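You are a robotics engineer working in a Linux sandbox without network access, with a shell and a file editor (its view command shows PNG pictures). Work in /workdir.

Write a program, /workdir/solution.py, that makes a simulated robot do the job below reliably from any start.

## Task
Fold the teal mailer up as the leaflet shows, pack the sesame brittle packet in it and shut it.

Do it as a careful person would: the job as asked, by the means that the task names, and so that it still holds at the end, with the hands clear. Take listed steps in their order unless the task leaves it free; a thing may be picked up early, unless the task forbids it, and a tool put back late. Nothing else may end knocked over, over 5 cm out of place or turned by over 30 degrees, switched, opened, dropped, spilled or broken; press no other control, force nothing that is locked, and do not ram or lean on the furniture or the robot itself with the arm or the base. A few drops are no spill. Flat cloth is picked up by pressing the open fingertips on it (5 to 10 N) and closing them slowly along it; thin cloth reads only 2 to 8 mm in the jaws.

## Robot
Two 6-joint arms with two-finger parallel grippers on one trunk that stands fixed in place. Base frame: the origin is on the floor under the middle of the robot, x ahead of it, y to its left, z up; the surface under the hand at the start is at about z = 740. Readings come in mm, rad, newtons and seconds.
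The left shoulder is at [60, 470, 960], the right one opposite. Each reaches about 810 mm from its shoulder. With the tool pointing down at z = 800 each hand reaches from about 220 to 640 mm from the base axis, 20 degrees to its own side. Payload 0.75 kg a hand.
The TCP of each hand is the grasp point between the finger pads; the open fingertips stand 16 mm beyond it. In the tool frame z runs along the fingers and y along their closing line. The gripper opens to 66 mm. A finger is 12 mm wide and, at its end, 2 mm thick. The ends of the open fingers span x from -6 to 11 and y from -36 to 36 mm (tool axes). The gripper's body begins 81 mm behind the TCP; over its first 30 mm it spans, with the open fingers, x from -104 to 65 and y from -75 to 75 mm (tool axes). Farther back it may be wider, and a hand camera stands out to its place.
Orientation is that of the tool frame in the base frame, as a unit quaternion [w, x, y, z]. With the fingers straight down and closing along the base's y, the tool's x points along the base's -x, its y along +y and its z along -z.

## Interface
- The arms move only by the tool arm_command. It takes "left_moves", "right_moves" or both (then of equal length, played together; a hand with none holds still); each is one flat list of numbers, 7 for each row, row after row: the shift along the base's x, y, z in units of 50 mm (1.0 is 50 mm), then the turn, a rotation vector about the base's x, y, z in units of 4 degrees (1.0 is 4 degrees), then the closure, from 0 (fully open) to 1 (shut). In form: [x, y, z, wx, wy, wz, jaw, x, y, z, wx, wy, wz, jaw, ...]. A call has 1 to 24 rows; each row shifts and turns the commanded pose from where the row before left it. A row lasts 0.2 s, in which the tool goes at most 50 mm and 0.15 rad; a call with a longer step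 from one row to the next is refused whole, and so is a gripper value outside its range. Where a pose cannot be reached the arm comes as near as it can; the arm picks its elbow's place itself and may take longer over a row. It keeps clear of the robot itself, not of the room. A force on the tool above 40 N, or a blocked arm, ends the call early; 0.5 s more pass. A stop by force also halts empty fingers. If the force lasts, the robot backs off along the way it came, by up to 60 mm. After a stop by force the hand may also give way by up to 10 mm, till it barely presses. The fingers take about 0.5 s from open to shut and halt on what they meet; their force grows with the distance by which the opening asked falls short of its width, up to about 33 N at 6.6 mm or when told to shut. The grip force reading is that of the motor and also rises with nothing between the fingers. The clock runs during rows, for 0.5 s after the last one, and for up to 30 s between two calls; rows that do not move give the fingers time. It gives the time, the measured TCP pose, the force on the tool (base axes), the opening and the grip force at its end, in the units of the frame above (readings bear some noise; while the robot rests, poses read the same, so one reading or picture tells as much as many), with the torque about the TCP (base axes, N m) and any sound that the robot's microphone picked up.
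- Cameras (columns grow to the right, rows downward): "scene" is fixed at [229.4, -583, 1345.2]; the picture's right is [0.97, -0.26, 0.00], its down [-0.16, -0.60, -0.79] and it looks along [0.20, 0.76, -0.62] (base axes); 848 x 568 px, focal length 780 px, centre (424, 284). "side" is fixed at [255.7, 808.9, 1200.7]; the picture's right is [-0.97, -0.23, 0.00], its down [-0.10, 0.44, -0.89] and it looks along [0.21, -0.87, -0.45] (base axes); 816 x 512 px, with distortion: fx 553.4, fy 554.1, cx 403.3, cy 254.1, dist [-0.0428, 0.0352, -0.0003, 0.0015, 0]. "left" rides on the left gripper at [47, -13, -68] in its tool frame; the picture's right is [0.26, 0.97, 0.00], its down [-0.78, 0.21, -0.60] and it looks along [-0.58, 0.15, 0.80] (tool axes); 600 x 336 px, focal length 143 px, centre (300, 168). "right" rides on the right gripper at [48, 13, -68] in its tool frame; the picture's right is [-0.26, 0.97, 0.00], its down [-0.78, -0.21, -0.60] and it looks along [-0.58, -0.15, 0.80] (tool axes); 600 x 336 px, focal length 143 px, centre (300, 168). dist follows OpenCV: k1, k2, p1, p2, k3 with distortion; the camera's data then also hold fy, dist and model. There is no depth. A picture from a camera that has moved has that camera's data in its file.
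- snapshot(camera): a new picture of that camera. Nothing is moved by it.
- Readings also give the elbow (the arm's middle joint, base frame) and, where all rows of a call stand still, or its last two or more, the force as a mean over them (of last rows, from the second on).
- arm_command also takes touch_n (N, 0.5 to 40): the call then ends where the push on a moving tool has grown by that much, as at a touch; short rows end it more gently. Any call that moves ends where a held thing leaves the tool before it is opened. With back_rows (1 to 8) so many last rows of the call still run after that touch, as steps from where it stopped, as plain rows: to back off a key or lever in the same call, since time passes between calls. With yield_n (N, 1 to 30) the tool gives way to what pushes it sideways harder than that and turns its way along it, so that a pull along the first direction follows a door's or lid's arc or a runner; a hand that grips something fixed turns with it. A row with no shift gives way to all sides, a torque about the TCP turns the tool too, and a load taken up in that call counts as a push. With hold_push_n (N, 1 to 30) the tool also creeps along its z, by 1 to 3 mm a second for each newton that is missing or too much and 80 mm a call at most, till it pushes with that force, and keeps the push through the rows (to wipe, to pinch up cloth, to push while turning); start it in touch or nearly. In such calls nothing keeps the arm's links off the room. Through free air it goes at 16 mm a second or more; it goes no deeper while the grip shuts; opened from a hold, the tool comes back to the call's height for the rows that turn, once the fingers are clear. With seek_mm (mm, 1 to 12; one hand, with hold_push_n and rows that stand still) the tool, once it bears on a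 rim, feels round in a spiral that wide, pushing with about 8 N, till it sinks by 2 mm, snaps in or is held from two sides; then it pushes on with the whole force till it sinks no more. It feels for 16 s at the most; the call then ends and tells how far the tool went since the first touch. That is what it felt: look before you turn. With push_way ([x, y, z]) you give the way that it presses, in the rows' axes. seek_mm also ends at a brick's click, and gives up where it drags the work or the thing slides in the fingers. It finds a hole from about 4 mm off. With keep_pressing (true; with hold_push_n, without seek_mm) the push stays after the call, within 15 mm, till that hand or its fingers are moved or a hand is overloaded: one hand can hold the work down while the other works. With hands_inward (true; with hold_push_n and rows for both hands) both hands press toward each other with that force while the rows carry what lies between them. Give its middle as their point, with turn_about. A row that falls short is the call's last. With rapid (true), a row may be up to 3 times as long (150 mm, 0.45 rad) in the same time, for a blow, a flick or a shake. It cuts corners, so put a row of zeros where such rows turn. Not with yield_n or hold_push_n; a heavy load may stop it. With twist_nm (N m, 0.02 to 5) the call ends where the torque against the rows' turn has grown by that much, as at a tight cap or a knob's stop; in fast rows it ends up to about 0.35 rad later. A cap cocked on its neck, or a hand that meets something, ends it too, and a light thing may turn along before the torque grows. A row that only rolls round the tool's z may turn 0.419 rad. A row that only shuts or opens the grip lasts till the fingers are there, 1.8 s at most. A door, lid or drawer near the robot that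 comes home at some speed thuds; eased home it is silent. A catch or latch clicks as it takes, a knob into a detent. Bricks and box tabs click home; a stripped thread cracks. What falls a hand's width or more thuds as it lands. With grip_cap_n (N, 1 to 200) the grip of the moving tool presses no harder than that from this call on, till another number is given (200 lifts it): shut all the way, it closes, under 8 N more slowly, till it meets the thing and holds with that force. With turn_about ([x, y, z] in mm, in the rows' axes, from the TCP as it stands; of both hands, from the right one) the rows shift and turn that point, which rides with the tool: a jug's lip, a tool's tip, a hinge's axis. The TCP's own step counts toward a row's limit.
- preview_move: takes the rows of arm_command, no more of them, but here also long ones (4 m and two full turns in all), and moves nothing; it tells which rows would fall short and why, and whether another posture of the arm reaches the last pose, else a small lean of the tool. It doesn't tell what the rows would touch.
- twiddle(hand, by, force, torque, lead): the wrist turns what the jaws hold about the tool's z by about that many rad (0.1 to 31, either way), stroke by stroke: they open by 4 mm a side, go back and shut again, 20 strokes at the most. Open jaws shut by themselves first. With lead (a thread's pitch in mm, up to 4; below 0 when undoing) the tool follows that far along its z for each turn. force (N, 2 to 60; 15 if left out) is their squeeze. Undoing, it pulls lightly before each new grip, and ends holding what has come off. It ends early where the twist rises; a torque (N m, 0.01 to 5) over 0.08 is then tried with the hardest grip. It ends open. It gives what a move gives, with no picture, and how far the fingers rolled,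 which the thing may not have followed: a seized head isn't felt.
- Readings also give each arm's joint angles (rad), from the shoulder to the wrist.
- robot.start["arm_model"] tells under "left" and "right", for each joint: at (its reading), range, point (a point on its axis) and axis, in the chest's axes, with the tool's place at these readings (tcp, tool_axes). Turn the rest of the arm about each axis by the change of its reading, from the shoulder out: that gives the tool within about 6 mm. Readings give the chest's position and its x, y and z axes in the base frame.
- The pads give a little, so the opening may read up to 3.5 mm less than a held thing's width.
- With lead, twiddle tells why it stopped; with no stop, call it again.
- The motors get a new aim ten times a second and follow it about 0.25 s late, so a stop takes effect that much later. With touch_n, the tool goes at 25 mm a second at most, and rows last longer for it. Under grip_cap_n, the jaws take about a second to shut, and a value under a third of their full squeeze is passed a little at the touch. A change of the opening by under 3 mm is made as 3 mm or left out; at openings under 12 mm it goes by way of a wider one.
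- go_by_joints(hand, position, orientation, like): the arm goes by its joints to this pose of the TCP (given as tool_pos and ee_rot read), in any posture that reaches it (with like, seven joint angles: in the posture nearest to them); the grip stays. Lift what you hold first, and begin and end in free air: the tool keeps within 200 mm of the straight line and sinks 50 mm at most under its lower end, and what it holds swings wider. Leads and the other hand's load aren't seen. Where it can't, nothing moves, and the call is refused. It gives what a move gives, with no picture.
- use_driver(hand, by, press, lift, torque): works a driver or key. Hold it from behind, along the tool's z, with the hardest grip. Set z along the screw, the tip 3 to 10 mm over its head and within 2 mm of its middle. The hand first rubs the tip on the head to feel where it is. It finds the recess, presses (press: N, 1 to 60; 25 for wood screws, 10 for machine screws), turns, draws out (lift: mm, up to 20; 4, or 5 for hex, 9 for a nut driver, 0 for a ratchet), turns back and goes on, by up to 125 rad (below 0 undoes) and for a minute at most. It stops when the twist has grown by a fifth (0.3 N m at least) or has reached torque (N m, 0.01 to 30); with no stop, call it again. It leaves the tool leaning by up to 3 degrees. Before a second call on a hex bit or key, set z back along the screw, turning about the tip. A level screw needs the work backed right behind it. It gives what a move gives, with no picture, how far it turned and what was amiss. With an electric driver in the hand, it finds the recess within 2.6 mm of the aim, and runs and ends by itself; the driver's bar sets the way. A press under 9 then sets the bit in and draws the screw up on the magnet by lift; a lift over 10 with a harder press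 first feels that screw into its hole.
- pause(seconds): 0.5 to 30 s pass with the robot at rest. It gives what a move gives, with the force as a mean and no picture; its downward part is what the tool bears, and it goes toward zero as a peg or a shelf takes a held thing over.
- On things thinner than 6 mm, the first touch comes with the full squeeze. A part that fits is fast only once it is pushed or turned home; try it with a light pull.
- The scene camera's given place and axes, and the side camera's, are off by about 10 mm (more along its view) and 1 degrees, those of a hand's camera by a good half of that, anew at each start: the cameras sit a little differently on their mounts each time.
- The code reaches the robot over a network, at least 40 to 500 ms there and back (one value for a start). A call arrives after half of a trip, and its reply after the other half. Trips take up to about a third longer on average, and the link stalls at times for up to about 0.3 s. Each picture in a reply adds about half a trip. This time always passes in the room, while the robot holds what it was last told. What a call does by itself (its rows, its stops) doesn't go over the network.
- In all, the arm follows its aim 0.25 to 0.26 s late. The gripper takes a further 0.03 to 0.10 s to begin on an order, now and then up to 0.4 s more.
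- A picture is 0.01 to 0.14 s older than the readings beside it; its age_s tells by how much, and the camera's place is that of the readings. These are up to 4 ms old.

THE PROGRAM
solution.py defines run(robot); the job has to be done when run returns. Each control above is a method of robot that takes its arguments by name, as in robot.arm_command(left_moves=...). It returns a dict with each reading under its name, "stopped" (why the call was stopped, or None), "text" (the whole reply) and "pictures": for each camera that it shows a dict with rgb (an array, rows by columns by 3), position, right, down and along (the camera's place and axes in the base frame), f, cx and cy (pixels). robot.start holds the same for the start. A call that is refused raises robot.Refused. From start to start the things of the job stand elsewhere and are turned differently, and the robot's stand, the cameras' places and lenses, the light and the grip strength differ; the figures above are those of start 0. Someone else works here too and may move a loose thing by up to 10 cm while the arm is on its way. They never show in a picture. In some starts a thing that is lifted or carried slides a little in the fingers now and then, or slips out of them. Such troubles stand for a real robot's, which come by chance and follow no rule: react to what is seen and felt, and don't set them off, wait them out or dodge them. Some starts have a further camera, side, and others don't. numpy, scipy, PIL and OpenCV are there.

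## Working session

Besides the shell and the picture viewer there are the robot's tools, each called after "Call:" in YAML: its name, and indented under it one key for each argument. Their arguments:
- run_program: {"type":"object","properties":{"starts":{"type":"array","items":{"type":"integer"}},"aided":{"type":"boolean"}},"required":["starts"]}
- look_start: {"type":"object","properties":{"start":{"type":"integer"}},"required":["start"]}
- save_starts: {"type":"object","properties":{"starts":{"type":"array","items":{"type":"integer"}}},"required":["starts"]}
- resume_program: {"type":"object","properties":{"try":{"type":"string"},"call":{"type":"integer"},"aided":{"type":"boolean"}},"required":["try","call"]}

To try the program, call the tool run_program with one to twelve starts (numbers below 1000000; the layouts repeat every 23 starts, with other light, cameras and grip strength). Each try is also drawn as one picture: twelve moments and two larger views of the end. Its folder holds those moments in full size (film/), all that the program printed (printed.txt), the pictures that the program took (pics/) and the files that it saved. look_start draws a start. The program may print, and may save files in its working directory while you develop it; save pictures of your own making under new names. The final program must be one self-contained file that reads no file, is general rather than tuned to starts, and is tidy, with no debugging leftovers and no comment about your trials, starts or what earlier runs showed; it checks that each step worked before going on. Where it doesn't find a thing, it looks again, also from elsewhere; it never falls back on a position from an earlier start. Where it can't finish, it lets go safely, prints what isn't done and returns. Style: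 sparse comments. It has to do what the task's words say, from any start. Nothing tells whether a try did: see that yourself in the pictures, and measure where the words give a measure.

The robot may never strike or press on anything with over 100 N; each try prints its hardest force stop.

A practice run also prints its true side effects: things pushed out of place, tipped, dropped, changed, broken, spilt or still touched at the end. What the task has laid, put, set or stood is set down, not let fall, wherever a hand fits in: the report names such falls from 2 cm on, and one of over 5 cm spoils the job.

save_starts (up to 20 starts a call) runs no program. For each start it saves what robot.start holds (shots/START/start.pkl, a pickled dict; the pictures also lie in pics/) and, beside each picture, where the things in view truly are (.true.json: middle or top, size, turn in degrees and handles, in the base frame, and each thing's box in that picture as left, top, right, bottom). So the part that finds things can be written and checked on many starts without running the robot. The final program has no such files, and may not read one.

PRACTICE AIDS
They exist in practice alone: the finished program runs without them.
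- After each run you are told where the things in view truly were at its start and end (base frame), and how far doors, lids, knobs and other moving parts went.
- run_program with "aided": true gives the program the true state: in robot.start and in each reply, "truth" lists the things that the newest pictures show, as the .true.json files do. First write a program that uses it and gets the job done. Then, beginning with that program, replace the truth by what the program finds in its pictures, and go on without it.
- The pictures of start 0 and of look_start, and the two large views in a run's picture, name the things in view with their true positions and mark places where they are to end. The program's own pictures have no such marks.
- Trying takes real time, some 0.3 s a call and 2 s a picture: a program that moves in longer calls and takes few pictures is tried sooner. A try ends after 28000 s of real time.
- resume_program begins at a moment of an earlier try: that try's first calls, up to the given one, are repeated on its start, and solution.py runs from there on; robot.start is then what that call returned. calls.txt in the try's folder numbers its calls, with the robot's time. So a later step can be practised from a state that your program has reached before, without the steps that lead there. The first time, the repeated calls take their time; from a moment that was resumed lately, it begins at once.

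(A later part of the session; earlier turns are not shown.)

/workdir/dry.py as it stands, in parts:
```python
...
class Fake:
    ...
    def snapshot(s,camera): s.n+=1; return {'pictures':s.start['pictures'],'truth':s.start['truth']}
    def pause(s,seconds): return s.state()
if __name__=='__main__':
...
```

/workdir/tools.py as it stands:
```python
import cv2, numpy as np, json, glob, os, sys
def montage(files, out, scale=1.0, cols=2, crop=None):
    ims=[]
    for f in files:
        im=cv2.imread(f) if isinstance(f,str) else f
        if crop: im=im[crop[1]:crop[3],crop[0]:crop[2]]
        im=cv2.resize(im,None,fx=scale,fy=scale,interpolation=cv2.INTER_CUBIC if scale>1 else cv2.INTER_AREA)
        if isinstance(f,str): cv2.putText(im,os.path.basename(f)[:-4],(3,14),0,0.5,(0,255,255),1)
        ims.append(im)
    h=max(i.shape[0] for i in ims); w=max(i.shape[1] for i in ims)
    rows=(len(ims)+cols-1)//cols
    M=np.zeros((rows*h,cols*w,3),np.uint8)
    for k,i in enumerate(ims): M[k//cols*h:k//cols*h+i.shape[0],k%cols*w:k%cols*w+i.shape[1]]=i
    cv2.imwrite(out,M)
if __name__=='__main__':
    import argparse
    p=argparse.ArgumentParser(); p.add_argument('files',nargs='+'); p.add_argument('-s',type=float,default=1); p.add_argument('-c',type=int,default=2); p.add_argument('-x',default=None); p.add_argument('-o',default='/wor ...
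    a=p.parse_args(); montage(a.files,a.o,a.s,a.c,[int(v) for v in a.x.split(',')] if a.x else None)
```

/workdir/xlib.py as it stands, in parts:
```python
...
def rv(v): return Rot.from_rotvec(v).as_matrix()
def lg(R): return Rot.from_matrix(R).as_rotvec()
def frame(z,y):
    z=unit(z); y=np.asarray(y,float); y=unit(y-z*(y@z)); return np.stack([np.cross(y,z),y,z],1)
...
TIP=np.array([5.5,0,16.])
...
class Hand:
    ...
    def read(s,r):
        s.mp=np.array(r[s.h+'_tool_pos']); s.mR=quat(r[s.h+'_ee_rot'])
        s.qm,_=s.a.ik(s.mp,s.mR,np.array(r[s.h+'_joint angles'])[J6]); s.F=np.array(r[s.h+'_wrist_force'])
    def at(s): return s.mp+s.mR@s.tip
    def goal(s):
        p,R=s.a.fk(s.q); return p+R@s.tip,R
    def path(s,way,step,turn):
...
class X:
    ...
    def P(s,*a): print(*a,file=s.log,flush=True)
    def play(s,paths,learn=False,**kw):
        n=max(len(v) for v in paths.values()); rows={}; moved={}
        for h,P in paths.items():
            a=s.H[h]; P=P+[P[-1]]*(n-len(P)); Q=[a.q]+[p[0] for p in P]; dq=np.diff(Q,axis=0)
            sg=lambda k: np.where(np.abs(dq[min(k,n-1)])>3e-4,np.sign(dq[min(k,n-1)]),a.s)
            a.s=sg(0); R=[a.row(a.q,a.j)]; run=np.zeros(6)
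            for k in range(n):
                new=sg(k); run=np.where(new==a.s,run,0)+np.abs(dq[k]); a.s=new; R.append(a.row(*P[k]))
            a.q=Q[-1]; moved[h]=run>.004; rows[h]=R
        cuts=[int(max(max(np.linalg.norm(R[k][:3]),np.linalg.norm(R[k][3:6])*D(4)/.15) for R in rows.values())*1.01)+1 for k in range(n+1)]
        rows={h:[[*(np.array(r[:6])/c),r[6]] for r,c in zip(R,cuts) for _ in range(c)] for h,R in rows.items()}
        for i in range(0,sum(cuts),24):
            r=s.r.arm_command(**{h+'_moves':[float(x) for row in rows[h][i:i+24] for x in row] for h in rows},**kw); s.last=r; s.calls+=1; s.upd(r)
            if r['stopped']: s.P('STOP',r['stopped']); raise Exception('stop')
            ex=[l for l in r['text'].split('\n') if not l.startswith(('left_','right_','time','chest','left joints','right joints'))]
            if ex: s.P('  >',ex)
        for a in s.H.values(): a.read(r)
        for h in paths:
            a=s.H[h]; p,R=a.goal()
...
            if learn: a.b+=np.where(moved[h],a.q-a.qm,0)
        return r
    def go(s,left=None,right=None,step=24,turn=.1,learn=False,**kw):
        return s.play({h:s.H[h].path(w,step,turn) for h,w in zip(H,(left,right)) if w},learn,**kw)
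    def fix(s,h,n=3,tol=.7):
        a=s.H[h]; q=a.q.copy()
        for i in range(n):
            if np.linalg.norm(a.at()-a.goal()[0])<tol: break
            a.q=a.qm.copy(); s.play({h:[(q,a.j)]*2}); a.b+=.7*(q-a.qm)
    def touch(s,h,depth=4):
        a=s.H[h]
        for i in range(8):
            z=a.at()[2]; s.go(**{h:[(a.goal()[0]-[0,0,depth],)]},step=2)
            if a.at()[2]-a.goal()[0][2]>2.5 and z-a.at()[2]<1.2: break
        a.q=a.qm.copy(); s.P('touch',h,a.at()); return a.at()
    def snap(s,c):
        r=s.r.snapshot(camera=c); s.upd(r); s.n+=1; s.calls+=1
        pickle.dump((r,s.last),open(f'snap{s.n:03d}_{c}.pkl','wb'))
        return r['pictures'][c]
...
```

Call:
run_program:
  starts: [19]
  aided: true

```text
start 19: the program crashed; ended at 117 s after 47 calls; force stops 1, the hardest at 44 N; side effects: gift mailer is still touched; picture: runs/013_start19/film.png
truly, at the start (base frame, mm): teal mailer middle [420.0, -13.0, 741.0], turned 4.0 degrees; sesame brittle packet middle [466.0, -183.0, 753.0], turned -156.0 degrees; teal mailer inside top [420.0, -9.0, 743.0], turned 4.0 degrees; pleated sleeve middle [505.0, -400.0, 782.0], turned 90.0 degrees; carbon cartridge middle [395.0, -365.0, 776.0], turned 90.0 degrees; teal mailer left lid wing middle [315.0, 141.0, 741.0], turned to 0.0 degrees (shut 90.0, open 0.0); teal mailer left back ear middle [309.0, 59.0, 741.0], turned to 0.0 degrees (shut 90.0, open 0.0); teal mailer lid middle [409.0, 146.0, 741.0], turned to -0.0 degrees (shut 90.0, open 0.0); teal mailer back wall middle [414.0, 67.0, 741.0], turned to -0.0 degrees (shut 90.0, open 0.0); teal mailer tuck flap middle [404.0, 221.0, 741.0], turned to -0.0 degrees (shut 90.0, open 0.0); teal mailer left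 outer wall middle [308.0, -21.0, 741.0], turned to -0.0 degrees (shut 90.0, open 0.0); teal mailer left wall top middle [278.0, -23.0, 741.0], turned to 0.0 degrees (shut 90.0, open 0.0); teal mailer left inner wall middle [249.0, -25.0, 741.0], turned to 0.0 degrees (shut 90.0, open 0.0); teal mailer right lid wing middle [502.0, 154.0, 741.0], turned to 0.0 degrees (shut 90.0, open 0.0); teal mailer right back ear middle [520.0, 73.0, 741.0], turned to 0.0 degrees (shut 90.0, open 0.0); filter lever middle [286.0, -360.0, 749.0], turned -120.0 degrees
truly, at the end (base frame, mm): teal mailer middle [419.0, -8.0, 742.0], turned 5.0 degrees; sesame brittle packet middle [466.0, -183.0, 753.0], turned -156.0 degrees; teal mailer inside top [419.0, -4.0, 743.0], turned 5.0 degrees; teal mailer front wall middle [426.0, -88.0, 742.0], turned to 1.2 degrees (shut 90.0, open 0.0); teal mailer left front ear middle [322.0, -95.0, 751.0], turned to 23.4 degrees (shut 90.0, open 0.0); teal mailer left outer wall middle [307.0, -17.0, 742.0], turned to 0.6 degrees (shut 90.0, open 0.0); teal mailer back wall middle [413.0, 72.0, 742.0], turned to 0.1 degrees (shut 90.0, open 0.0); teal mailer left wall top middle [277.0, -20.0, 742.0], turned to -0.0 degrees (shut 90.0, open 0.0); teal mailer left back ear middle [307.0, 62.0, 742.0], turned to 0.0 degrees (shut 90.0, open 0.0); teal mailer right front ear middle [531.0, -78.0, 742.0], turned to 0.3 degrees (shut 90.0, open 0.0); teal mailer right outer wall middle [531.0, 1.0, 742.0], turned to 0.3 degrees (shut 90.0, open 0.0); teal mailer left inner wall middle [248.0, -22.0, 742.0], turned to -0.0 degrees (shut 90.0, open 0.0); teal mailer right back ear middle [518.0, 80.0, 742.0], turned to 0.4 degrees (shut 90.0, open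 0.0); teal mailer right wall top middle [561.0, 4.0, 742.0], turned to -0.1 degrees (shut 90.0, open 0.0); teal mailer lid middle [406.0, 151.0, 742.0], turned to -0.1 degrees (shut 90.0, open 0.0); teal mailer left lid wing middle [312.0, 144.0, 742.0], turned to 0.0 degrees (shut 90.0, open 0.0)
truly, parts that move: teal mailer left lid wing turns from 90 (shut) to 0 (open) degrees: 0 at the start, 0 to 0 on the way, 0 at the end; teal mailer left back ear turns from 90 (shut) to 0 (open) degrees: 0 at the start, 0 to 0 on the way, 0 at the end; teal mailer lid turns from 90 (shut) to 0 (open) degrees: -0 at the start, -0.1 to -0 on the way, -0.1 at the end; teal mailer back wall turns from 90 (shut) to 0 (open) degrees: -0 at the start, -0 to 0.1 on the way, 0.1 at the end; teal mailer tuck flap turns from 90 (shut) to 0 (open) degrees: -0 at the start, -0 to -0 on the way, -0 at the end; teal mailer left outer wall turns from 90 (shut) to 0 (open) degrees: -0 at the start, -0 to 0.6 on the way, 0.6 at the end; teal mailer left wall top turns from 90 (shut) to 0 (open) degrees: 0 at the start, 0 to 0 on the way, -0 at the end; teal mailer left inner wall turns from 90 (shut) to 0 (open) degrees: 0 at the start, 0 to 0 on the way, -0 at the end
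Traceback (most recent call last):
  File "solution.py", line 37, in run
    x.go(right=[(p1+rv(-U*D(t))@(p0-p1),None,None,rv(-U*D(t))@(V*22+Z*min(4,t))) for t in T],step=1.5)
    ~~~~^^^^^^^^^^^^^^^^^^^^^^^^^^^^^^^^^^^^^^^^^^^^^^^^^^^^^^^^^^^^^^^^^^^^^^^^^^^^^^^^^^^^^^^^^^^^^^
  File "/workdir/xlib.py", line 74, in go
    return s.play({h:s.H[h].path(w,step,turn) for h,w in zip(H,(left,right)) if w},learn,**kw)
           ~~~~~~^^^^^^^^^^^^^^^^^^^^^^^^^^^^^^^^^^^^^^^^^^^^^^^^^^^^^^^^^^^^^^^^^^^^^^^^^^^^^
  File "/workdir/xlib.py", line 64, in play
    if r['stopped']: s.P('STOP',r['stopped']); raise Exception('stop')
                                               ^^^^^^^^^^^^^^^^^^^^^^^
Exception: stop
```

```bash
cd /workdir; R=$(ls -d runs/* | tail -1); tail -n +8 $R/log.txt | cut -c1-160; python3 tools.py $(ls $R/pics/*right.png | tail -4) -s 0.8 -c 2
```

```text
  21 r to [312.7 -96.  779.5] err [1.9 0.6 0.7] F [-7.9 -3.9  1.2] ({'left front ear': 52.8}, [421.0, -13.0], 5.0)
released ({'left front ear': 23.5}, [421.0, -13.0], 5.0)
  > ["right hand out of reach, approached as far as the arm can: row 19 (row 19: the arm would meet the robot's body; short by 26.0 mm and 0.017 rad)"]
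50 ({'left front ear': 23.5}, [421.0, -13.0], 5.0)
back ({'left front ear': 23.5}, [421.0, -13.0], 5.0)
70 ({'left front ear': 23.5}, [421.0, -13.0], 5.0)
back ({'left front ear': 23.5}, [421.0, -13.0], 5.0)
90 ({'left front ear': 23.5}, [421.0, -13.0], 5.0)
back ({'left front ear': 23.4}, [421.0, -13.0], 5.0)
110 ({'left front ear': 23.4}, [421.0, -13.0], 5.0)
back ({'left front ear': 23.4}, [421.0, -13.0], 4.0)
130 ({'left front ear': 23.4}, [421.0, -13.0], 4.0)
back ({'left front ear': 23.4}, [421.0, -13.0], 4.0)
150 ({'left front ear': 23.4}, [421.0, -13.0], 4.0)
back ({'left front ear': 23.4}, [421.0, -13.0], 4.0)
170 ({'left front ear': 23.4}, [421.0, -13.0], 4.0)
back ({'left front ear': 23.4}, [421.0, -13.0], 4.0)
back ({'left front ear': 23.4}, [420.0, -12.0], 4.0)
touch right [ 388.9 -130.4  740.7]
  45 r to [ 392.1 -115.2  740.7] err [-0.5 -6.1 -0.2] F [-13.  -17.   12.1] ({'left front ear': 23.4}, [420.0, -12.0], 4.0)
STOP stopped in row 5 (left hand): the force on the tool passed its limit at 44 N (the readings are from after the stop); the commanded pose is now the measured
```

```bash
cd /workdir; sed -i "s/            if ex: s.P('  >',ex)/            if ex: s.P('  >',ex)\n            if 'out of reach' in r['text']: raise Exception('reach')/" xlib.py; cat > solution.py <<'EOF'
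import sys; sys.path.insert(0,'/workdir')
from xlib import *
def run(robot):
    x=X(robot)
    def W(*p):
        m=x.truth['teal mailer']; return np.array([*m['centre'][:2],740.])+rv([0,0,D(m['yaw'])])@np.array(p,float)
    M=rv([0,0,D(4)]); U,V,Z=M.T
    RL=M@frame([0,-.7,-1],[1,0,0]); RR=M@frame([.35,0,-1],[1,0,0])
    x.quiet=True
    x.go(right=[([400,-200,850],frame([0,0,-1],[0,1,0]),1)],learn=True)
    for z,y in (([0,0,-1],[0,1,0]),([0,0,-1],[-1,0,0]),([0,.7,-1],[0,1,0]),([0,.7,-1],[-1,0,0]),([.4,0,-1],[0,1,0]),([.8,0,-1],[0,1,0]),([.8,0,-1],[-1,0,0]),([.5,.5,-1],[-1,1,0])):
        R=frame(z,y); p=np.array([400,-100,745])-R@TIP
        r=robot.preview_move(right_moves=[*((p-x.R.cp)/50),*(lg(R@x.R.cR.T)/D(4)),1]+[-.3,0,0,0,0,0,1]*18)
        t=r['text']; i=t.find('(row'); k=int(t[i+5:].split(':')[0]) if i>0 else 99
        x.P(z,y,'x limit',400-15*(k-2),t[i:i+70])
    x.R.tip=np.array([5.5,-33,16])
    x.go(left=[(W(0,150,150),RL,1)],right=[(W(-145,-76,150),RR,0)],learn=True)
    x.go(left=[(W(0,10,10),)],right=[(W(-143,-76,10),)],learn=True)
    x.fix('left',1);x.fix('right',1); x.snap('right')
    x.touch('left',3); x.L.push=np.array([0,0,-20.]); x.go(left=[(None,)]*2)
    z0=x.touch('right',3)[2]-740
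    x.R.push=np.array([0,0,1.])
    x.go(right=[(W(-126,-76,z0),)],step=2)
    x.R.q=x.R.qm.copy(); p0=x.R.at(); p1=p0+U*51
    x.go(right=[(p1+rv(V*D(t))@(p0-p1),None,None,rv(V*D(t))@(U*7+Z*2)) for t in range(0,41,5)],step=3); x.P(x.ang())
    x.R.push*=0
    x.go(right=[(x.R.goal()[0]-U*20+Z*10,)]); x.snap('right'); x.P('released',x.ang())
    x.R.tip=np.array([5.5,0,16])
    x.go(right=[(W(-145,-110,40),M@frame([0,.7,-1],[-1,0,0]),1),(W(-125,-110,4),),(W(-125,-86,4),)],learn=True)
    for a in (50,70,90,110,130,150,170):
        pts=[(W(-82.4-42*np.cos(D(t))-2*np.sin(D(t)),-86,max(4 if t<90 else 10,1.4+42*np.sin(D(t))-2*np.cos(D(t)))),) for t in range(10,a+1,20)]
        x.go(right=pts,step=8); x.P(a,x.ang(),x.R.F)
        x.go(right=pts[::-1],step=8); x.P('back',x.ang())
    x.snap('right');robot.pause(seconds=30);robot.pause(seconds=30); x.snap('scene'); x.P('back',x.ang())
EOF
sed -i 's/    def pause(s,seconds): return s.state()/    def pause(s,seconds): return s.state()\n    def preview_move(s,**k): return {"text":""}/' dry.py; python3 dry.py 19
```

```text
Traceback (most recent call last):
  File "/workdir/dry.py", line 36, in <module>
    f=Fake(int(sys.argv[1])); runpy.run_path('/workdir/solution.py')['run'](f); print('dry ok',f.n)
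                              ~~~~~~~~~~~~~~~~~~~~~~~~~~~~~~~~~~~~~~~~~~~~~^^^
  File "/workdir/solution.py", line 29, in run
    x.go(right=[(W(-145,-110,40),M@frame([0,.7,-1],[-1,0,0]),1),(W(-125,-110,4),),(W(-125,-86,4),)],learn=True)
    ~~~~^^^^^^^^^^^^^^^^^^^^^^^^^^^^^^^^^^^^^^^^^^^^^^^^^^^^^^^^^^^^^^^^^^^^^^^^^^^^^^^^^^^^^^^^^^^^^^^^^^^^^^^
  File "/workdir/xlib.py", line 75, in go
    return s.play({h:s.H[h].path(w,step,turn) for h,w in zip(H,(left,right)) if w},learn,**kw)
                     ~~~~~~~~~~~^^^^^^^^^^^^^
  File "/workdir/xlib.py", line 36, in path
    if e>1: raise Exception(f'unreachable {s.h} {p1} {e} {q}')
            ^^^^^^^^^^^^^^^^^^^^^^^^^^^^^^^^^^^^^^^^^^^^^^^^^^
Exception: unreachable right [ 283.  -132.8  780. ] 28.09654159119959 [ 1.   0.3  2.3 -2.1  0.2  3.1]
```

Call:
run_program:
  starts: [19]
  aided: true

```text
start 19: the program crashed; ended at 33 s after 27 calls; force stops 0; side effects: gift mailer is still touched; picture: runs/014_start19/film.png
truly, at the start (base frame, mm): teal mailer middle [420.0, -13.0, 741.0], turned 4.0 degrees; sesame brittle packet middle [466.0, -183.0, 753.0], turned -156.0 degrees; teal mailer inside top [420.0, -9.0, 743.0], turned 4.0 degrees; pleated sleeve middle [505.0, -400.0, 782.0], turned 90.0 degrees; carbon cartridge middle [395.0, -365.0, 776.0], turned 90.0 degrees; teal mailer left lid wing middle [315.0, 141.0, 741.0], turned to 0.0 degrees (shut 90.0, open 0.0); teal mailer left back ear middle [309.0, 59.0, 741.0], turned to 0.0 degrees (shut 90.0, open 0.0); teal mailer lid middle [409.0, 146.0, 741.0], turned to -0.0 degrees (shut 90.0, open 0.0); teal mailer back wall middle [414.0, 67.0, 741.0], turned to -0.0 degrees (shut 90.0, open 0.0); teal mailer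 tuck flap middle [404.0, 221.0, 741.0], turned to -0.0 degrees (shut 90.0, open 0.0); teal mailer left outer wall middle [308.0, -21.0, 741.0], turned to -0.0 degrees (shut 90.0, open 0.0); teal mailer left wall top middle [278.0, -23.0, 741.0], turned to 0.0 degrees (shut 90.0, open 0.0); teal mailer left inner wall middle [249.0, -25.0, 741.0], turned to 0.0 degrees (shut 90.0, open 0.0); teal mailer right lid wing middle [502.0, 154.0, 741.0], turned to 0.0 degrees (shut 90.0, open 0.0); teal mailer right back ear middle [520.0, 73.0, 741.0], turned to 0.0 degrees (shut 90.0, open 0.0); filter lever middle [286.0, -360.0, 749.0], turned -120.0 degrees
truly, at the end (base frame, mm): teal mailer middle [420.0, -13.0, 741.0], turned 4.0 degrees; sesame brittle packet middle [466.0, -183.0, 753.0], turned -156.0 degrees; teal mailer inside top [420.0, -9.0, 743.0], turned 4.0 degrees; teal mailer left front ear middle [321.0, -100.0, 748.0], turned to 15.9 degrees (shut 90.0, open 0.0); teal mailer back wall middle [415.0, 67.0, 741.0], turned to 0.0 degrees (shut 90.0, open 0.0); teal mailer front wall middle [426.0, -93.0, 741.0], turned to 0.0 degrees (shut 90.0, open 0.0); teal mailer left outer wall middle [308.0, -22.0, 741.0], turned to 0.0 degrees (shut 90.0, open 0.0); teal mailer left wall top middle [278.0, -24.0, 742.0], turned to -0.0 degrees (shut 90.0, open 0.0); teal mailer right outer wall middle [533.0, -5.0, 741.0], turned to 0.0 degrees (shut 90.0, open 0.0); teal mailer left inner wall middle [249.0, -26.0, 742.0], turned to -0.0 degrees (shut 90.0, open 0.0); teal mailer right back ear middle [520.0, 73.0, 741.0], turned to 0.0 degrees (shut 90.0, open 0.0); teal mailer left back ear middle [309.0, 58.0, 741.0], turned to 0.0 degrees (shut 90.0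, open 0.0); teal mailer right front ear middle [532.0, -85.0, 742.0], turned to 0.0 degrees (shut 90.0, open 0.0); teal mailer right wall top middle [562.0, -3.0, 742.0], turned to -0.0 degrees (shut 90.0, open 0.0); teal mailer lid middle [409.0, 146.0, 742.0], turned to -0.0 degrees (shut 90.0, open 0.0); teal mailer right inner wall middle [592.0, -1.0, 742.0], turned to -0.0 degrees (shut 90.0, open 0.0)
truly, parts that move: teal mailer left lid wing turns from 90 (shut) to 0 (open) degrees: 0 at the start, 0 to 0 on the way, 0 at the end; teal mailer left back ear turns from 90 (shut) to 0 (open) degrees: 0 at the start, 0 to 0 on the way, 0 at the end; teal mailer lid turns from 90 (shut) to 0 (open) degrees: -0 at the start, -0 to -0 on the way, -0 at the end; teal mailer back wall turns from 90 (shut) to 0 (open) degrees: -0 at the start, -0 to -0 on the way, 0 at the end; teal mailer tuck flap turns from 90 (shut) to 0 (open) degrees: -0 at the start, -0 to -0 on the way, -0 at the end; teal mailer left outer wall turns from 90 (shut) to 0 (open) degrees: -0 at the start, -0 to -0 on the way, 0 at the end; teal mailer left wall top turns from 90 (shut) to 0 (open) degrees: 0 at the start, 0 to 0 on the way, -0 at the end; teal mailer left inner wall turns from 90 (shut) to 0 (open) degrees: 0 at the start, 0 to 0 on the way, -0 at the end
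Traceback (most recent call last):
  File "solution.py", line 29, in run
    x.go(right=[(W(-145,-110,40),M@frame([0,.7,-1],[-1,0,0]),1),(W(-125,-110,4),),(W(-125,-86,4),)],learn=True)
    ~~~~^^^^^^^^^^^^^^^^^^^^^^^^^^^^^^^^^^^^^^^^^^^^^^^^^^^^^^^^^^^^^^^^^^^^^^^^^^^^^^^^^^^^^^^^^^^^^^^^^^^^^^^
  File "/workdir/xlib.py", line 75, in go
    return s.play({h:s.H[h].path(w,step,turn) for h,w in zip(H,(left,right)) if w},learn,**kw)
                     ~~~~~~~~~~~^^^^^^^^^^^^^
  File "/workdir/xlib.py", line 36, in path
    if e>1: raise Exception(f'unreachable {s.h} {p1} {e} {q}')
            ^^^^^^^^^^^^^^^^^^^^^^^^^^^^^^^^^^^^^^^^^^^^^^^^^^
Exception: unreachable right [ 283.  -132.8  780. ] 27.61307536453595 [ 1.   0.3  2.3 -2.1  0.2  3.1]
```

```bash
cd /workdir; R=$(ls -d runs/* | tail -1); cat $R/log.txt | cut -c1-160; python3 tools.py $(ls $R/pics/*right.png | tail -2) -s 0.8 -c 2
```

```text
[0, 0, -1] [0, 1, 0] x limit 205 (row 15: the arm would meet the robot's body; short by 11.0 mm and 0.0
[0, 0, -1] [-1, 0, 0] x limit 205 (row 15: the arm would meet the robot's body; short by 14.0 mm and 0.0
[0, 0.7, -1] [0, 1, 0] x limit 235 (row 13: the arm would meet the robot's body; short by 14.0 mm and 0.0
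[0, 0.7, -1] [-1, 0, 0] x limit 250 (row 12: the arm would meet the robot's body; short by 17.0 mm and 0.0
[0.4, 0, -1] [0, 1, 0] x limit 280 (row 10: the arm would meet the robot's body; short by 6.0 mm and 0.0 
[0.8, 0, -1] [0, 1, 0] x limit 295 (row 9: the arm would meet the robot's body; short by 6.0 mm and 0.0 r
[0.8, 0, -1] [-1, 0, 0] x limit 310 (row 8: the arm would meet the robot's body; short by 13.0 mm and 0.0 
[0.5, 0.5, -1] [-1, 1, 0] x limit 415 (row 1: the arm can't take that pose from this posture; short by 9.0 m
touch left [419.3  -4.9 744. ]
touch right [282.7 -95.9 740.2]
({'left front ear': 41.2}, [420.0, -13.0], 4.0)
released ({'left front ear': 15.9}, [420.0, -13.0], 4.0)
```

```bash
cd /workdir; python3 - <<'EOF'
s=open('solution.py').read()
i=s.index("    for z,y in (");j=s.index("    x.R.tip=np.array([5.5,-33,16])")
s=s[:i]+s[j:]
i=s.index("    x.R.tip=np.array([5.5,0,16])");j=s.index("    for a in (50")
s=s[:i]+"    x.go(right=[(W(-142,-76,20),),(W(-138,-76,4),),(W(-128,-76,4),)],learn=True)\n"+s[j:]
s=s.replace("-86,max(4 if t<90 else 10","-76,max(4 if t<90 else 7").replace("42*np","45*np").replace("range(0,41,5)","range(0,51,5)").replace("(50,70,90,110,130,150,170)","(70,90,110,130,150,170)")
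open('solution.py','w').write(s)
EOF
python3 dry.py 19
```

```text
dry ok 35
```

```bash
cd /workdir && ls && cat xlib.py && cat kin.py && cat solution.py && cat dry.py
```

```text
__pycache__
dry.py
kin.py
pics
runs
shots
solution.py
start0
tmp
tools.py
xlib.py
import numpy as np, cv2, pickle
from scipy.spatial.transform import Rotation as Rot
from kin import *
np.set_printoptions(precision=1,suppress=True,linewidth=200)
def unit(v): v=np.asarray(v,float); return v/np.linalg.norm(v)
def quat(q): return Rot.from_quat([q[1],q[2],q[3],q[0]]).as_matrix()
def rv(v): return Rot.from_rotvec(v).as_matrix()
def lg(R): return Rot.from_matrix(R).as_rotvec()
def frame(z,y):
    z=unit(z); y=np.asarray(y,float); y=unit(y-z*(y@z)); return np.stack([np.cross(y,z),y,z],1)
H=('left','right'); D=np.radians
TIP=np.array([5.5,0,16.])
DB=np.array([2.4,19,6,3,3,3])/1000
KP=np.array([200,200,200,70,100,30.])
class Hand:
    def __init__(s,start,h):
        s.h=h; s.a=Arm(start,h); s.tip=TIP.copy()
        s.read(start); s.cp=np.array(start[h+'_tool_pos']); s.cR=quat(start[h+'_ee_rot'])
        s.q=s.qm.copy(); s.s=np.zeros(6); s.b=np.zeros(6); s.db=DB.copy(); s.j=float(start[h+'_opening']<33); s.push=np.zeros(3)
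    def read(s,r):
        s.mp=np.array(r[s.h+'_tool_pos']); s.mR=quat(r[s.h+'_ee_rot'])
        s.qm,_=s.a.ik(s.mp,s.mR,np.array(r[s.h+'_joint angles'])[J6]); s.F=np.array(r[s.h+'_wrist_force'])
    def at(s): return s.mp+s.mR@s.tip
    def goal(s):
        p,R=s.a.fk(s.q); return p+R@s.tip,R
    def path(s,way,step,turn):
        p,R=s.goal(); j=s.j; q=s.q; out=[]; f=s.push
        for w in way:
            w=list(w)+[None]*4
            p1=p if w[0] is None else np.asarray(w[0],float); R1=R if w[1] is None else w[1]; j1=j if w[2] is None else w[2]
            f1=f if w[3] is None else np.asarray(w[3],float)
            a=lg(R1@R.T); d=np.linalg.norm(p1-p)+20*np.linalg.norm(a)
            n=max(1,int(np.ceil(d/step)),int(np.ceil(np.linalg.norm(a)/turn)))
            for k in range(1,n+1):
                Rk=rv(a*k/n)@R; q,e=s.a.ik(p+(p1-p)*k/n-Rk@s.tip,Rk,q)
                if e>1: raise Exception(f'unreachable {s.h} {p1} {e} {q}')
                out.append((q,j1,f+(f1-f)*k/n))
            p,R,j,f=p1,R1,j1,f1
        return out
    def row(s,q,j,f=None):
        if f is not None: s.push=f.copy()
        p,R,J,_=s.a.fk(q,True); Jt=J[:3]+np.cross(J[3:].T,R@s.tip).T; p,R=s.a.fk(q+s.b+s.db*s.s+Jt.T@s.push/1000/KP); r=[*((p-s.cp)/50),*(lg(R@s.cR.T)/D(4)),j]; s.cp,s.cR,s.j=p,R,j; return r
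class X:
    def __init__(s,robot):
        s.r=robot; s.last=robot.start; s.log=open('log.txt','w'); s.truth={}
        s.H={h:Hand(robot.start,h) for h in H}; s.L,s.R=s.H['left'],s.H['right']
        s.upd(robot.start); s.n=0; s.calls=0; s.quiet=False
    def upd(s,r):
        for t in r.get('truth',[]): s.truth[t['name'].replace('teal mailer ','')]=t
    def P(s,*a): print(*a,file=s.log,flush=True)
    def play(s,paths,learn=False,**kw):
        n=max(len(v) for v in paths.values()); rows={}; moved={}
        for h,P in paths.items():
            a=s.H[h]; P=P+[P[-1]]*(n-len(P)); Q=[a.q]+[p[0] for p in P]; dq=np.diff(Q,axis=0)
            sg=lambda k: np.where(np.abs(dq[min(k,n-1)])>3e-4,np.sign(dq[min(k,n-1)]),a.s)
            a.s=sg(0); R=[a.row(a.q,a.j)]; run=np.zeros(6)
            for k in range(n):
                new=sg(k); run=np.where(new==a.s,run,0)+np.abs(dq[k]); a.s=new; R.append(a.row(*P[k]))
            a.q=Q[-1]; moved[h]=run>.004; rows[h]=R
        cuts=[int(max(max(np.linalg.norm(R[k][:3]),np.linalg.norm(R[k][3:6])*D(4)/.15) for R in rows.values())*1.01)+1 for k in range(n+1)]
        rows={h:[[*(np.array(r[:6])/c),r[6]] for r,c in zip(R,cuts) for _ in range(c)] for h,R in rows.items()}
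        for i in range(0,sum(cuts),24):
            r=s.r.arm_command(**{h+'_moves':[float(x) for row in rows[h][i:i+24] for x in row] for h in rows},**kw); s.last=r; s.calls+=1; s.upd(r)
            if r['stopped']: s.P('STOP',r['stopped']); raise Exception('stop')
            ex=[l for l in r['text'].split('\n') if not l.startswith(('left_','right_','time','chest','left joints','right joints'))]
            if ex: s.P('  >',ex)
            if 'out of reach' in r['text']: raise Exception('reach')
        for a in s.H.values(): a.read(r)
        for h in paths:
            a=s.H[h]; p,R=a.goal()
            if not s.quiet: s.P(' ',s.calls,h[0],'to',p,'err',a.at()-p,'F',a.F,s.ang() if 'teal mailer' in s.truth else '')
            if learn: a.b+=np.where(moved[h],a.q-a.qm,0)
        return r
    def go(s,left=None,right=None,step=24,turn=.1,learn=False,**kw):
        return s.play({h:s.H[h].path(w,step,turn) for h,w in zip(H,(left,right)) if w},learn,**kw)
    def fix(s,h,n=3,tol=.7):
        a=s.H[h]; q=a.q.copy()
        for i in range(n):
            if np.linalg.norm(a.at()-a.goal()[0])<tol: break
            a.q=a.qm.copy(); s.play({h:[(q,a.j)]*2}); a.b+=.7*(q-a.qm)
    def touch(s,h,depth=4):
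        a=s.H[h]
        for i in range(8):
            z=a.at()[2]; s.go(**{h:[(a.goal()[0]-[0,0,depth],)]},step=2)
            if a.at()[2]-a.goal()[0][2]>2.5 and z-a.at()[2]<1.2: break
        a.q=a.qm.copy(); s.P('touch',h,a.at()); return a.at()
    def snap(s,c):
        r=s.r.snapshot(camera=c); s.upd(r); s.n+=1; s.calls+=1
        pickle.dump((r,s.last),open(f'snap{s.n:03d}_{c}.pkl','wb'))
        return r['pictures'][c]
    def ang(s): return {k:v['now'] for k,v in s.truth.items() if 'now' in v and abs(v['now'])>.9}, s.truth['teal mailer']['centre'][:2],s.truth['teal mailer']['yaw']
import numpy as np
from scipy.spatial.transform import Rotation as Rot
J6=[0,1,3,4,5,6]
def skew(a): return np.array([[0,-a[2],a[1]],[a[2],0,-a[0]],[-a[1],a[0],0]])
class Arm:
    def __init__(s,start,h):
        m=start['arm_model'][h]; c=np.array([0,0,960.])
        s.q0=np.array(m['at'])[J6]; s.lim=np.array(m['range'])[J6]; s.pt=np.array(m['point'])[J6]+c
        a=np.array(m['axis'])[J6]; s.ax=a/np.linalg.norm(a,axis=1)[:,None]
        s.p0=np.array(m['tcp'])+c; s.R0=Rot.from_matrix(np.array(m['tool_axes']).T).as_matrix()
        s.K=[skew(a) for a in s.ax]
    def fk(s,q,jac=False):
        R=np.eye(3);t=np.zeros(3);A=[];P=[]
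        for i in range(6):
            A.append(R@s.ax[i]);P.append(R@s.pt[i]+t)
            d=q[i]-s.q0[i];r=np.eye(3)+np.sin(d)*s.K[i]+(1-np.cos(d))*s.K[i]@s.K[i]
            t=t+R@(s.pt[i]-r@s.pt[i]);R=R@r
        p=R@s.p0+t
        if not jac: return p,R@s.R0
        A=np.array(A);P=np.array(P)
        return p,R@s.R0,np.vstack([np.cross(A,p-P).T,A.T]),P
    def ik(s,p,R,q):
        q=np.array(q,float)
        for _ in range(60):
            p1,R1,J,_=s.fk(q,True); e=np.r_[p-p1,200*Rot.from_matrix(R@R1.T).as_rotvec()]; J=J*np.r_[1,1,1,200,200,200][:,None]
            if np.abs(e).max()<.01: break
            d=np.linalg.solve(J.T@J+4*np.eye(6),J.T@e); q=np.clip(q+d*min(1,.3/np.abs(d).max()),s.lim[:,0],s.lim[:,1])
        return q,np.linalg.norm(e)
import sys; sys.path.insert(0,'/workdir')
from xlib import *
def run(robot):
    x=X(robot)
    def W(*p):
        m=x.truth['teal mailer']; return np.array([*m['centre'][:2],740.])+rv([0,0,D(m['yaw'])])@np.array(p,float)
    M=rv([0,0,D(4)]); U,V,Z=M.T
    RL=M@frame([0,-.7,-1],[1,0,0]); RR=M@frame([.35,0,-1],[1,0,0])
    x.quiet=True
    x.go(right=[([400,-200,850],frame([0,0,-1],[0,1,0]),1)],learn=True)
    x.R.tip=np.array([5.5,-33,16])
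    x.go(left=[(W(0,150,150),RL,1)],right=[(W(-145,-76,150),RR,0)],learn=True)
    x.go(left=[(W(0,10,10),)],right=[(W(-143,-76,10),)],learn=True)
    x.fix('left',1);x.fix('right',1); x.snap('right')
    x.touch('left',3); x.L.push=np.array([0,0,-20.]); x.go(left=[(None,)]*2)
    z0=x.touch('right',3)[2]-740
    x.R.push=np.array([0,0,1.])
    x.go(right=[(W(-126,-76,z0),)],step=2)
    x.R.q=x.R.qm.copy(); p0=x.R.at(); p1=p0+U*51
    x.go(right=[(p1+rv(V*D(t))@(p0-p1),None,None,rv(V*D(t))@(U*7+Z*2)) for t in range(0,51,5)],step=3); x.P(x.ang())
    x.R.push*=0
    x.go(right=[(x.R.goal()[0]-U*20+Z*10,)]); x.snap('right'); x.P('released',x.ang())
    x.go(right=[(W(-142,-76,20),),(W(-138,-76,4),),(W(-128,-76,4),)],learn=True)
    for a in (70,90,110,130,150,170):
        pts=[(W(-82.4-45*np.cos(D(t))-2*np.sin(D(t)),-76,max(4 if t<90 else 7,1.4+45*np.sin(D(t))-2*np.cos(D(t)))),) for t in range(10,a+1,20)]
        x.go(right=pts,step=8); x.P(a,x.ang(),x.R.F)
        x.go(right=pts[::-1],step=8); x.P('back',x.ang())
    x.snap('right');robot.pause(seconds=30);robot.pause(seconds=30); x.snap('scene'); x.P('back',x.ang())
import sys,os,pickle,json,runpy,numpy as np
sys.path.insert(0,'/workdir')
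from xlib import *
class Fake:
    class Refused(Exception): pass
    def __init__(s,n):
        s.start=pickle.load(open(f'/workdir/shots/{n}/start.pkl','rb')); T={}
        for c in ['scene','side','left','right']:
            for t in json.load(open(f'/workdir/shots/{n}/pics/000_{c}.true.json'))['things']: T[t['name']]=t
        s.start['truth']=list(T.values()); s.A={h:Arm(s.start,h) for h in H}
        s.p={h:np.array(s.start[h+'_tool_pos']) for h in H}; s.R={h:quat(s.start[h+'_ee_rot']) for h in H}
        s.qc={h:s.A[h].q0.copy() for h in H}; s.q={h:s.A[h].q0.copy() for h in H}; s.n=0; s.j={h:0 for h in H}
    def state(s):
        r=dict(s.start); s.n+=1; r['text']=''
        for h in H:
            p,R=s.A[h].fk(s.q[h]); o=33*(1-s.j[h]); low=min((p+R@[x,y,16])[2] for x in (0,11) for y in (-o,o))
            p[2]+=max(0,740-low); q=Rot.from_matrix(R).as_quat()
            r[h+'_tool_pos']=list(p); r[h+'_ee_rot']=[q[3],*q[:3]]; r[h+'_joint angles']=list(np.insert(s.q[h],2,0)); r[h+'_opening']=2*o
        return r
    def arm_command(s,**k):
        for h in H:
            if h+'_moves' not in k: continue
            rows=np.reshape(k[h+'_moves'],(-1,7)); assert len(rows)<=24
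            for w in rows:
                assert np.linalg.norm(w[:3])<=1 and np.linalg.norm(w[3:6])*D(4)<=.15 and 0<=w[6]<=1
                s.p[h]=s.p[h]+w[:3]*50; s.R[h]=rv(w[3:6]*D(4))@s.R[h]; s.j[h]=w[6]
                s.qc[h],e=s.A[h].ik(s.p[h],s.R[h],s.qc[h])
                if e>1 or abs(s.qc[h][4])<.12: print('call',s.n+1,h,'ik err %.1f'%e,s.qc[h].round(2).tolist())
                s.q[h]=np.clip(s.q[h],s.qc[h]-DB,s.qc[h]+DB)
        return s.state()
    def snapshot(s,camera): s.n+=1; return {'pictures':s.start['pictures'],'truth':s.start['truth']}
    def pause(s,seconds): return s.state()
    def preview_move(s,**k): return {"text":""}
if __name__=='__main__':
    os.makedirs('/workdir/tmp/dry',exist_ok=True); os.chdir('/workdir/tmp/dry')
    f=Fake(int(sys.argv[1])); runpy.run_path('/workdir/solution.py')['run'](f); print('dry ok',f.n)
```

View /workdir/start0/pics/000_scene.png

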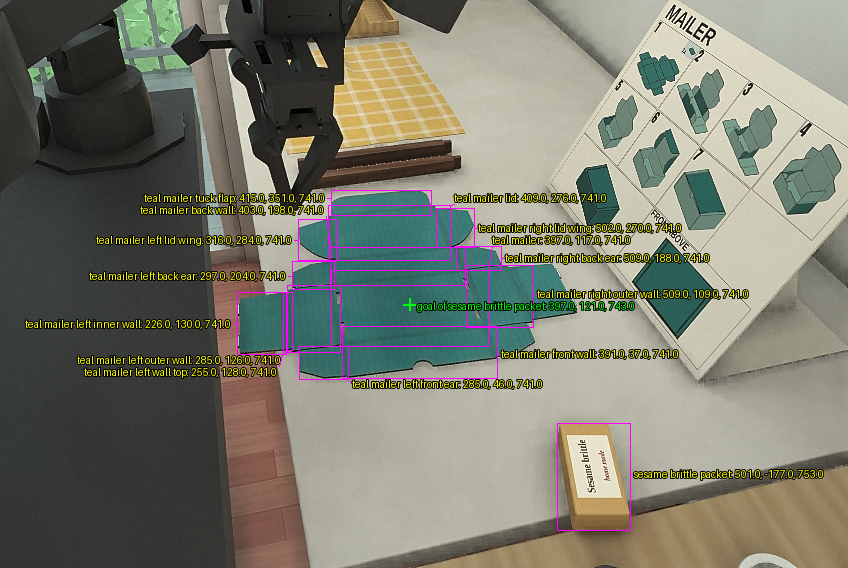

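Call:
run_program:
  starts: [19]
  aided: true

```text
start 19: the program ran to its end; ended at 137 s after 37 calls; force stops 0; side effects: gift mailer is still touched; picture: runs/015_start19/film.png
truly, at the start (base frame, mm): teal mailer middle [420.0, -13.0, 741.0], turned 4.0 degrees; sesame brittle packet middle [466.0, -183.0, 753.0], turned -156.0 degrees; teal mailer inside top [420.0, -9.0, 743.0], turned 4.0 degrees; pleated sleeve middle [505.0, -400.0, 782.0], turned 90.0 degrees; carbon cartridge middle [395.0, -365.0, 776.0], turned 90.0 degrees; teal mailer left lid wing middle [315.0, 141.0, 741.0], turned to 0.0 degrees (shut 90.0, open 0.0); teal mailer left back ear middle [309.0, 59.0, 741.0], turned to 0.0 degrees (shut 90.0, open 0.0); teal mailer lid middle [409.0, 146.0, 741.0], turned to -0.0 degrees (shut 90.0, open 0.0); teal mailer back wall middle [414.0, 67.0, 741.0], turned to -0.0 degrees (shut 90.0, open 0.0); teal mailer tuck flap middle [404.0, 221.0, 741.0], turned to -0.0 degrees (shut 90.0, open 0.0); teal mailer left outer wall middle [308.0, -21.0, 741.0], turned to -0.0 degrees (shut 90.0, open 0.0); teal mailer left wall top middle [278.0, -23.0, 741.0], turned to 0.0 degrees (shut 90.0, open 0.0); teal mailer left inner wall middle [249.0, -25.0, 741.0], turned to 0.0 degrees (shut 90.0, open 0.0); teal mailer right lid wing middle [502.0, 154.0, 741.0], turned to 0.0 degrees (shut 90.0, open 0.0); teal mailer right back ear middle [520.0, 73.0, 741.0], turned to 0.0 degrees (shut 90.0, open 0.0); filter lever middle [286.0, -360.0, 749.0], turned -120.0 degrees
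truly, at the end (base frame, mm): teal mailer middle [421.0, -14.0, 741.0], turned 4.0 degrees; sesame brittle packet middle [466.0, -183.0, 753.0], turned -156.0 degrees; teal mailer inside top [421.0, -10.0, 743.0], turned 4.0 degrees; teal mailer left front ear middle [344.0, -99.0, 765.0], turned to 89.8 degrees (shut 90.0, open 0.0); teal mailer back wall middle [415.0, 66.0, 741.0], turned to 0.0 degrees (shut 90.0, open 0.0); teal mailer left outer wall middle [309.0, -23.0, 742.0], turned to 0.0 degrees (shut 90.0, open 0.0); teal mailer left wall top middle [279.0, -25.0, 742.0], turned to -0.0 degrees (shut 90.0, open 0.0); teal mailer front wall middle [427.0, -94.0, 741.0], turned to 0.0 degrees (shut 90.0, open 0.0); teal mailer left inner wall middle [250.0, -27.0, 742.0], turned to -0.0 degrees (shut 90.0, open 0.0); teal mailer right outer wall middle [533.0, -6.0, 742.0], turned to 0.0 degrees (shut 90.0, open 0.0); teal mailer right back ear middle [521.0, 72.0, 742.0], turned to 0.0 degrees (shut 90.0, open 0.0); teal mailer left back ear middle [309.0, 57.0, 742.0], turned to 0.0 degrees (shut 90.0, open 0.0); teal mailer right front ear middle [532.0, -86.0, 742.0], turned to 0.0 degrees (shut 90.0, open 0.0); teal mailer right wall top middle [563.0, -4.0, 742.0], turned to -0.0 degrees (shut 90.0, open 0.0); teal mailer lid middle [409.0, 145.0, 741.0], turned to -0.0 degrees (shut 90.0, open 0.0); teal mailer right inner wall middle [592.0, -2.0, 742.0], turned to -0.0 degrees (shut 90.0, open 0.0)
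truly, parts that move: teal mailer left lid wing turns from 90 (shut) to 0 (open) degrees: 0 at the start, 0 to 0 on the way, 0 at the end; teal mailer left back ear turns from 90 (shut) to 0 (open) degrees: 0 at the start, 0 to 0 on the way, 0 at the end; teal mailer lid turns from 90 (shut) to 0 (open) degrees: -0 at the start, -0 to -0 on the way, -0 at the end; teal mailer back wall turns from 90 (shut) to 0 (open) degrees: -0 at the start, -0 to -0 on the way, 0 at the end; teal mailer tuck flap turns from 90 (shut) to 0 (open) degrees: -0 at the start, -0 to -0 on the way, -0 at the end; teal mailer left outer wall turns from 90 (shut) to 0 (open) degrees: -0 at the start, -0 to -0 on the way, 0 at the end; teal mailer left wall top turns from 90 (shut) to 0 (open) degrees: 0 at the start, 0 to 0 on the way, -0 at the end; teal mailer left inner wall turns from 90 (shut) to 0 (open) degrees: 0 at the start, 0 to 0 on the way, -0 at the end
```

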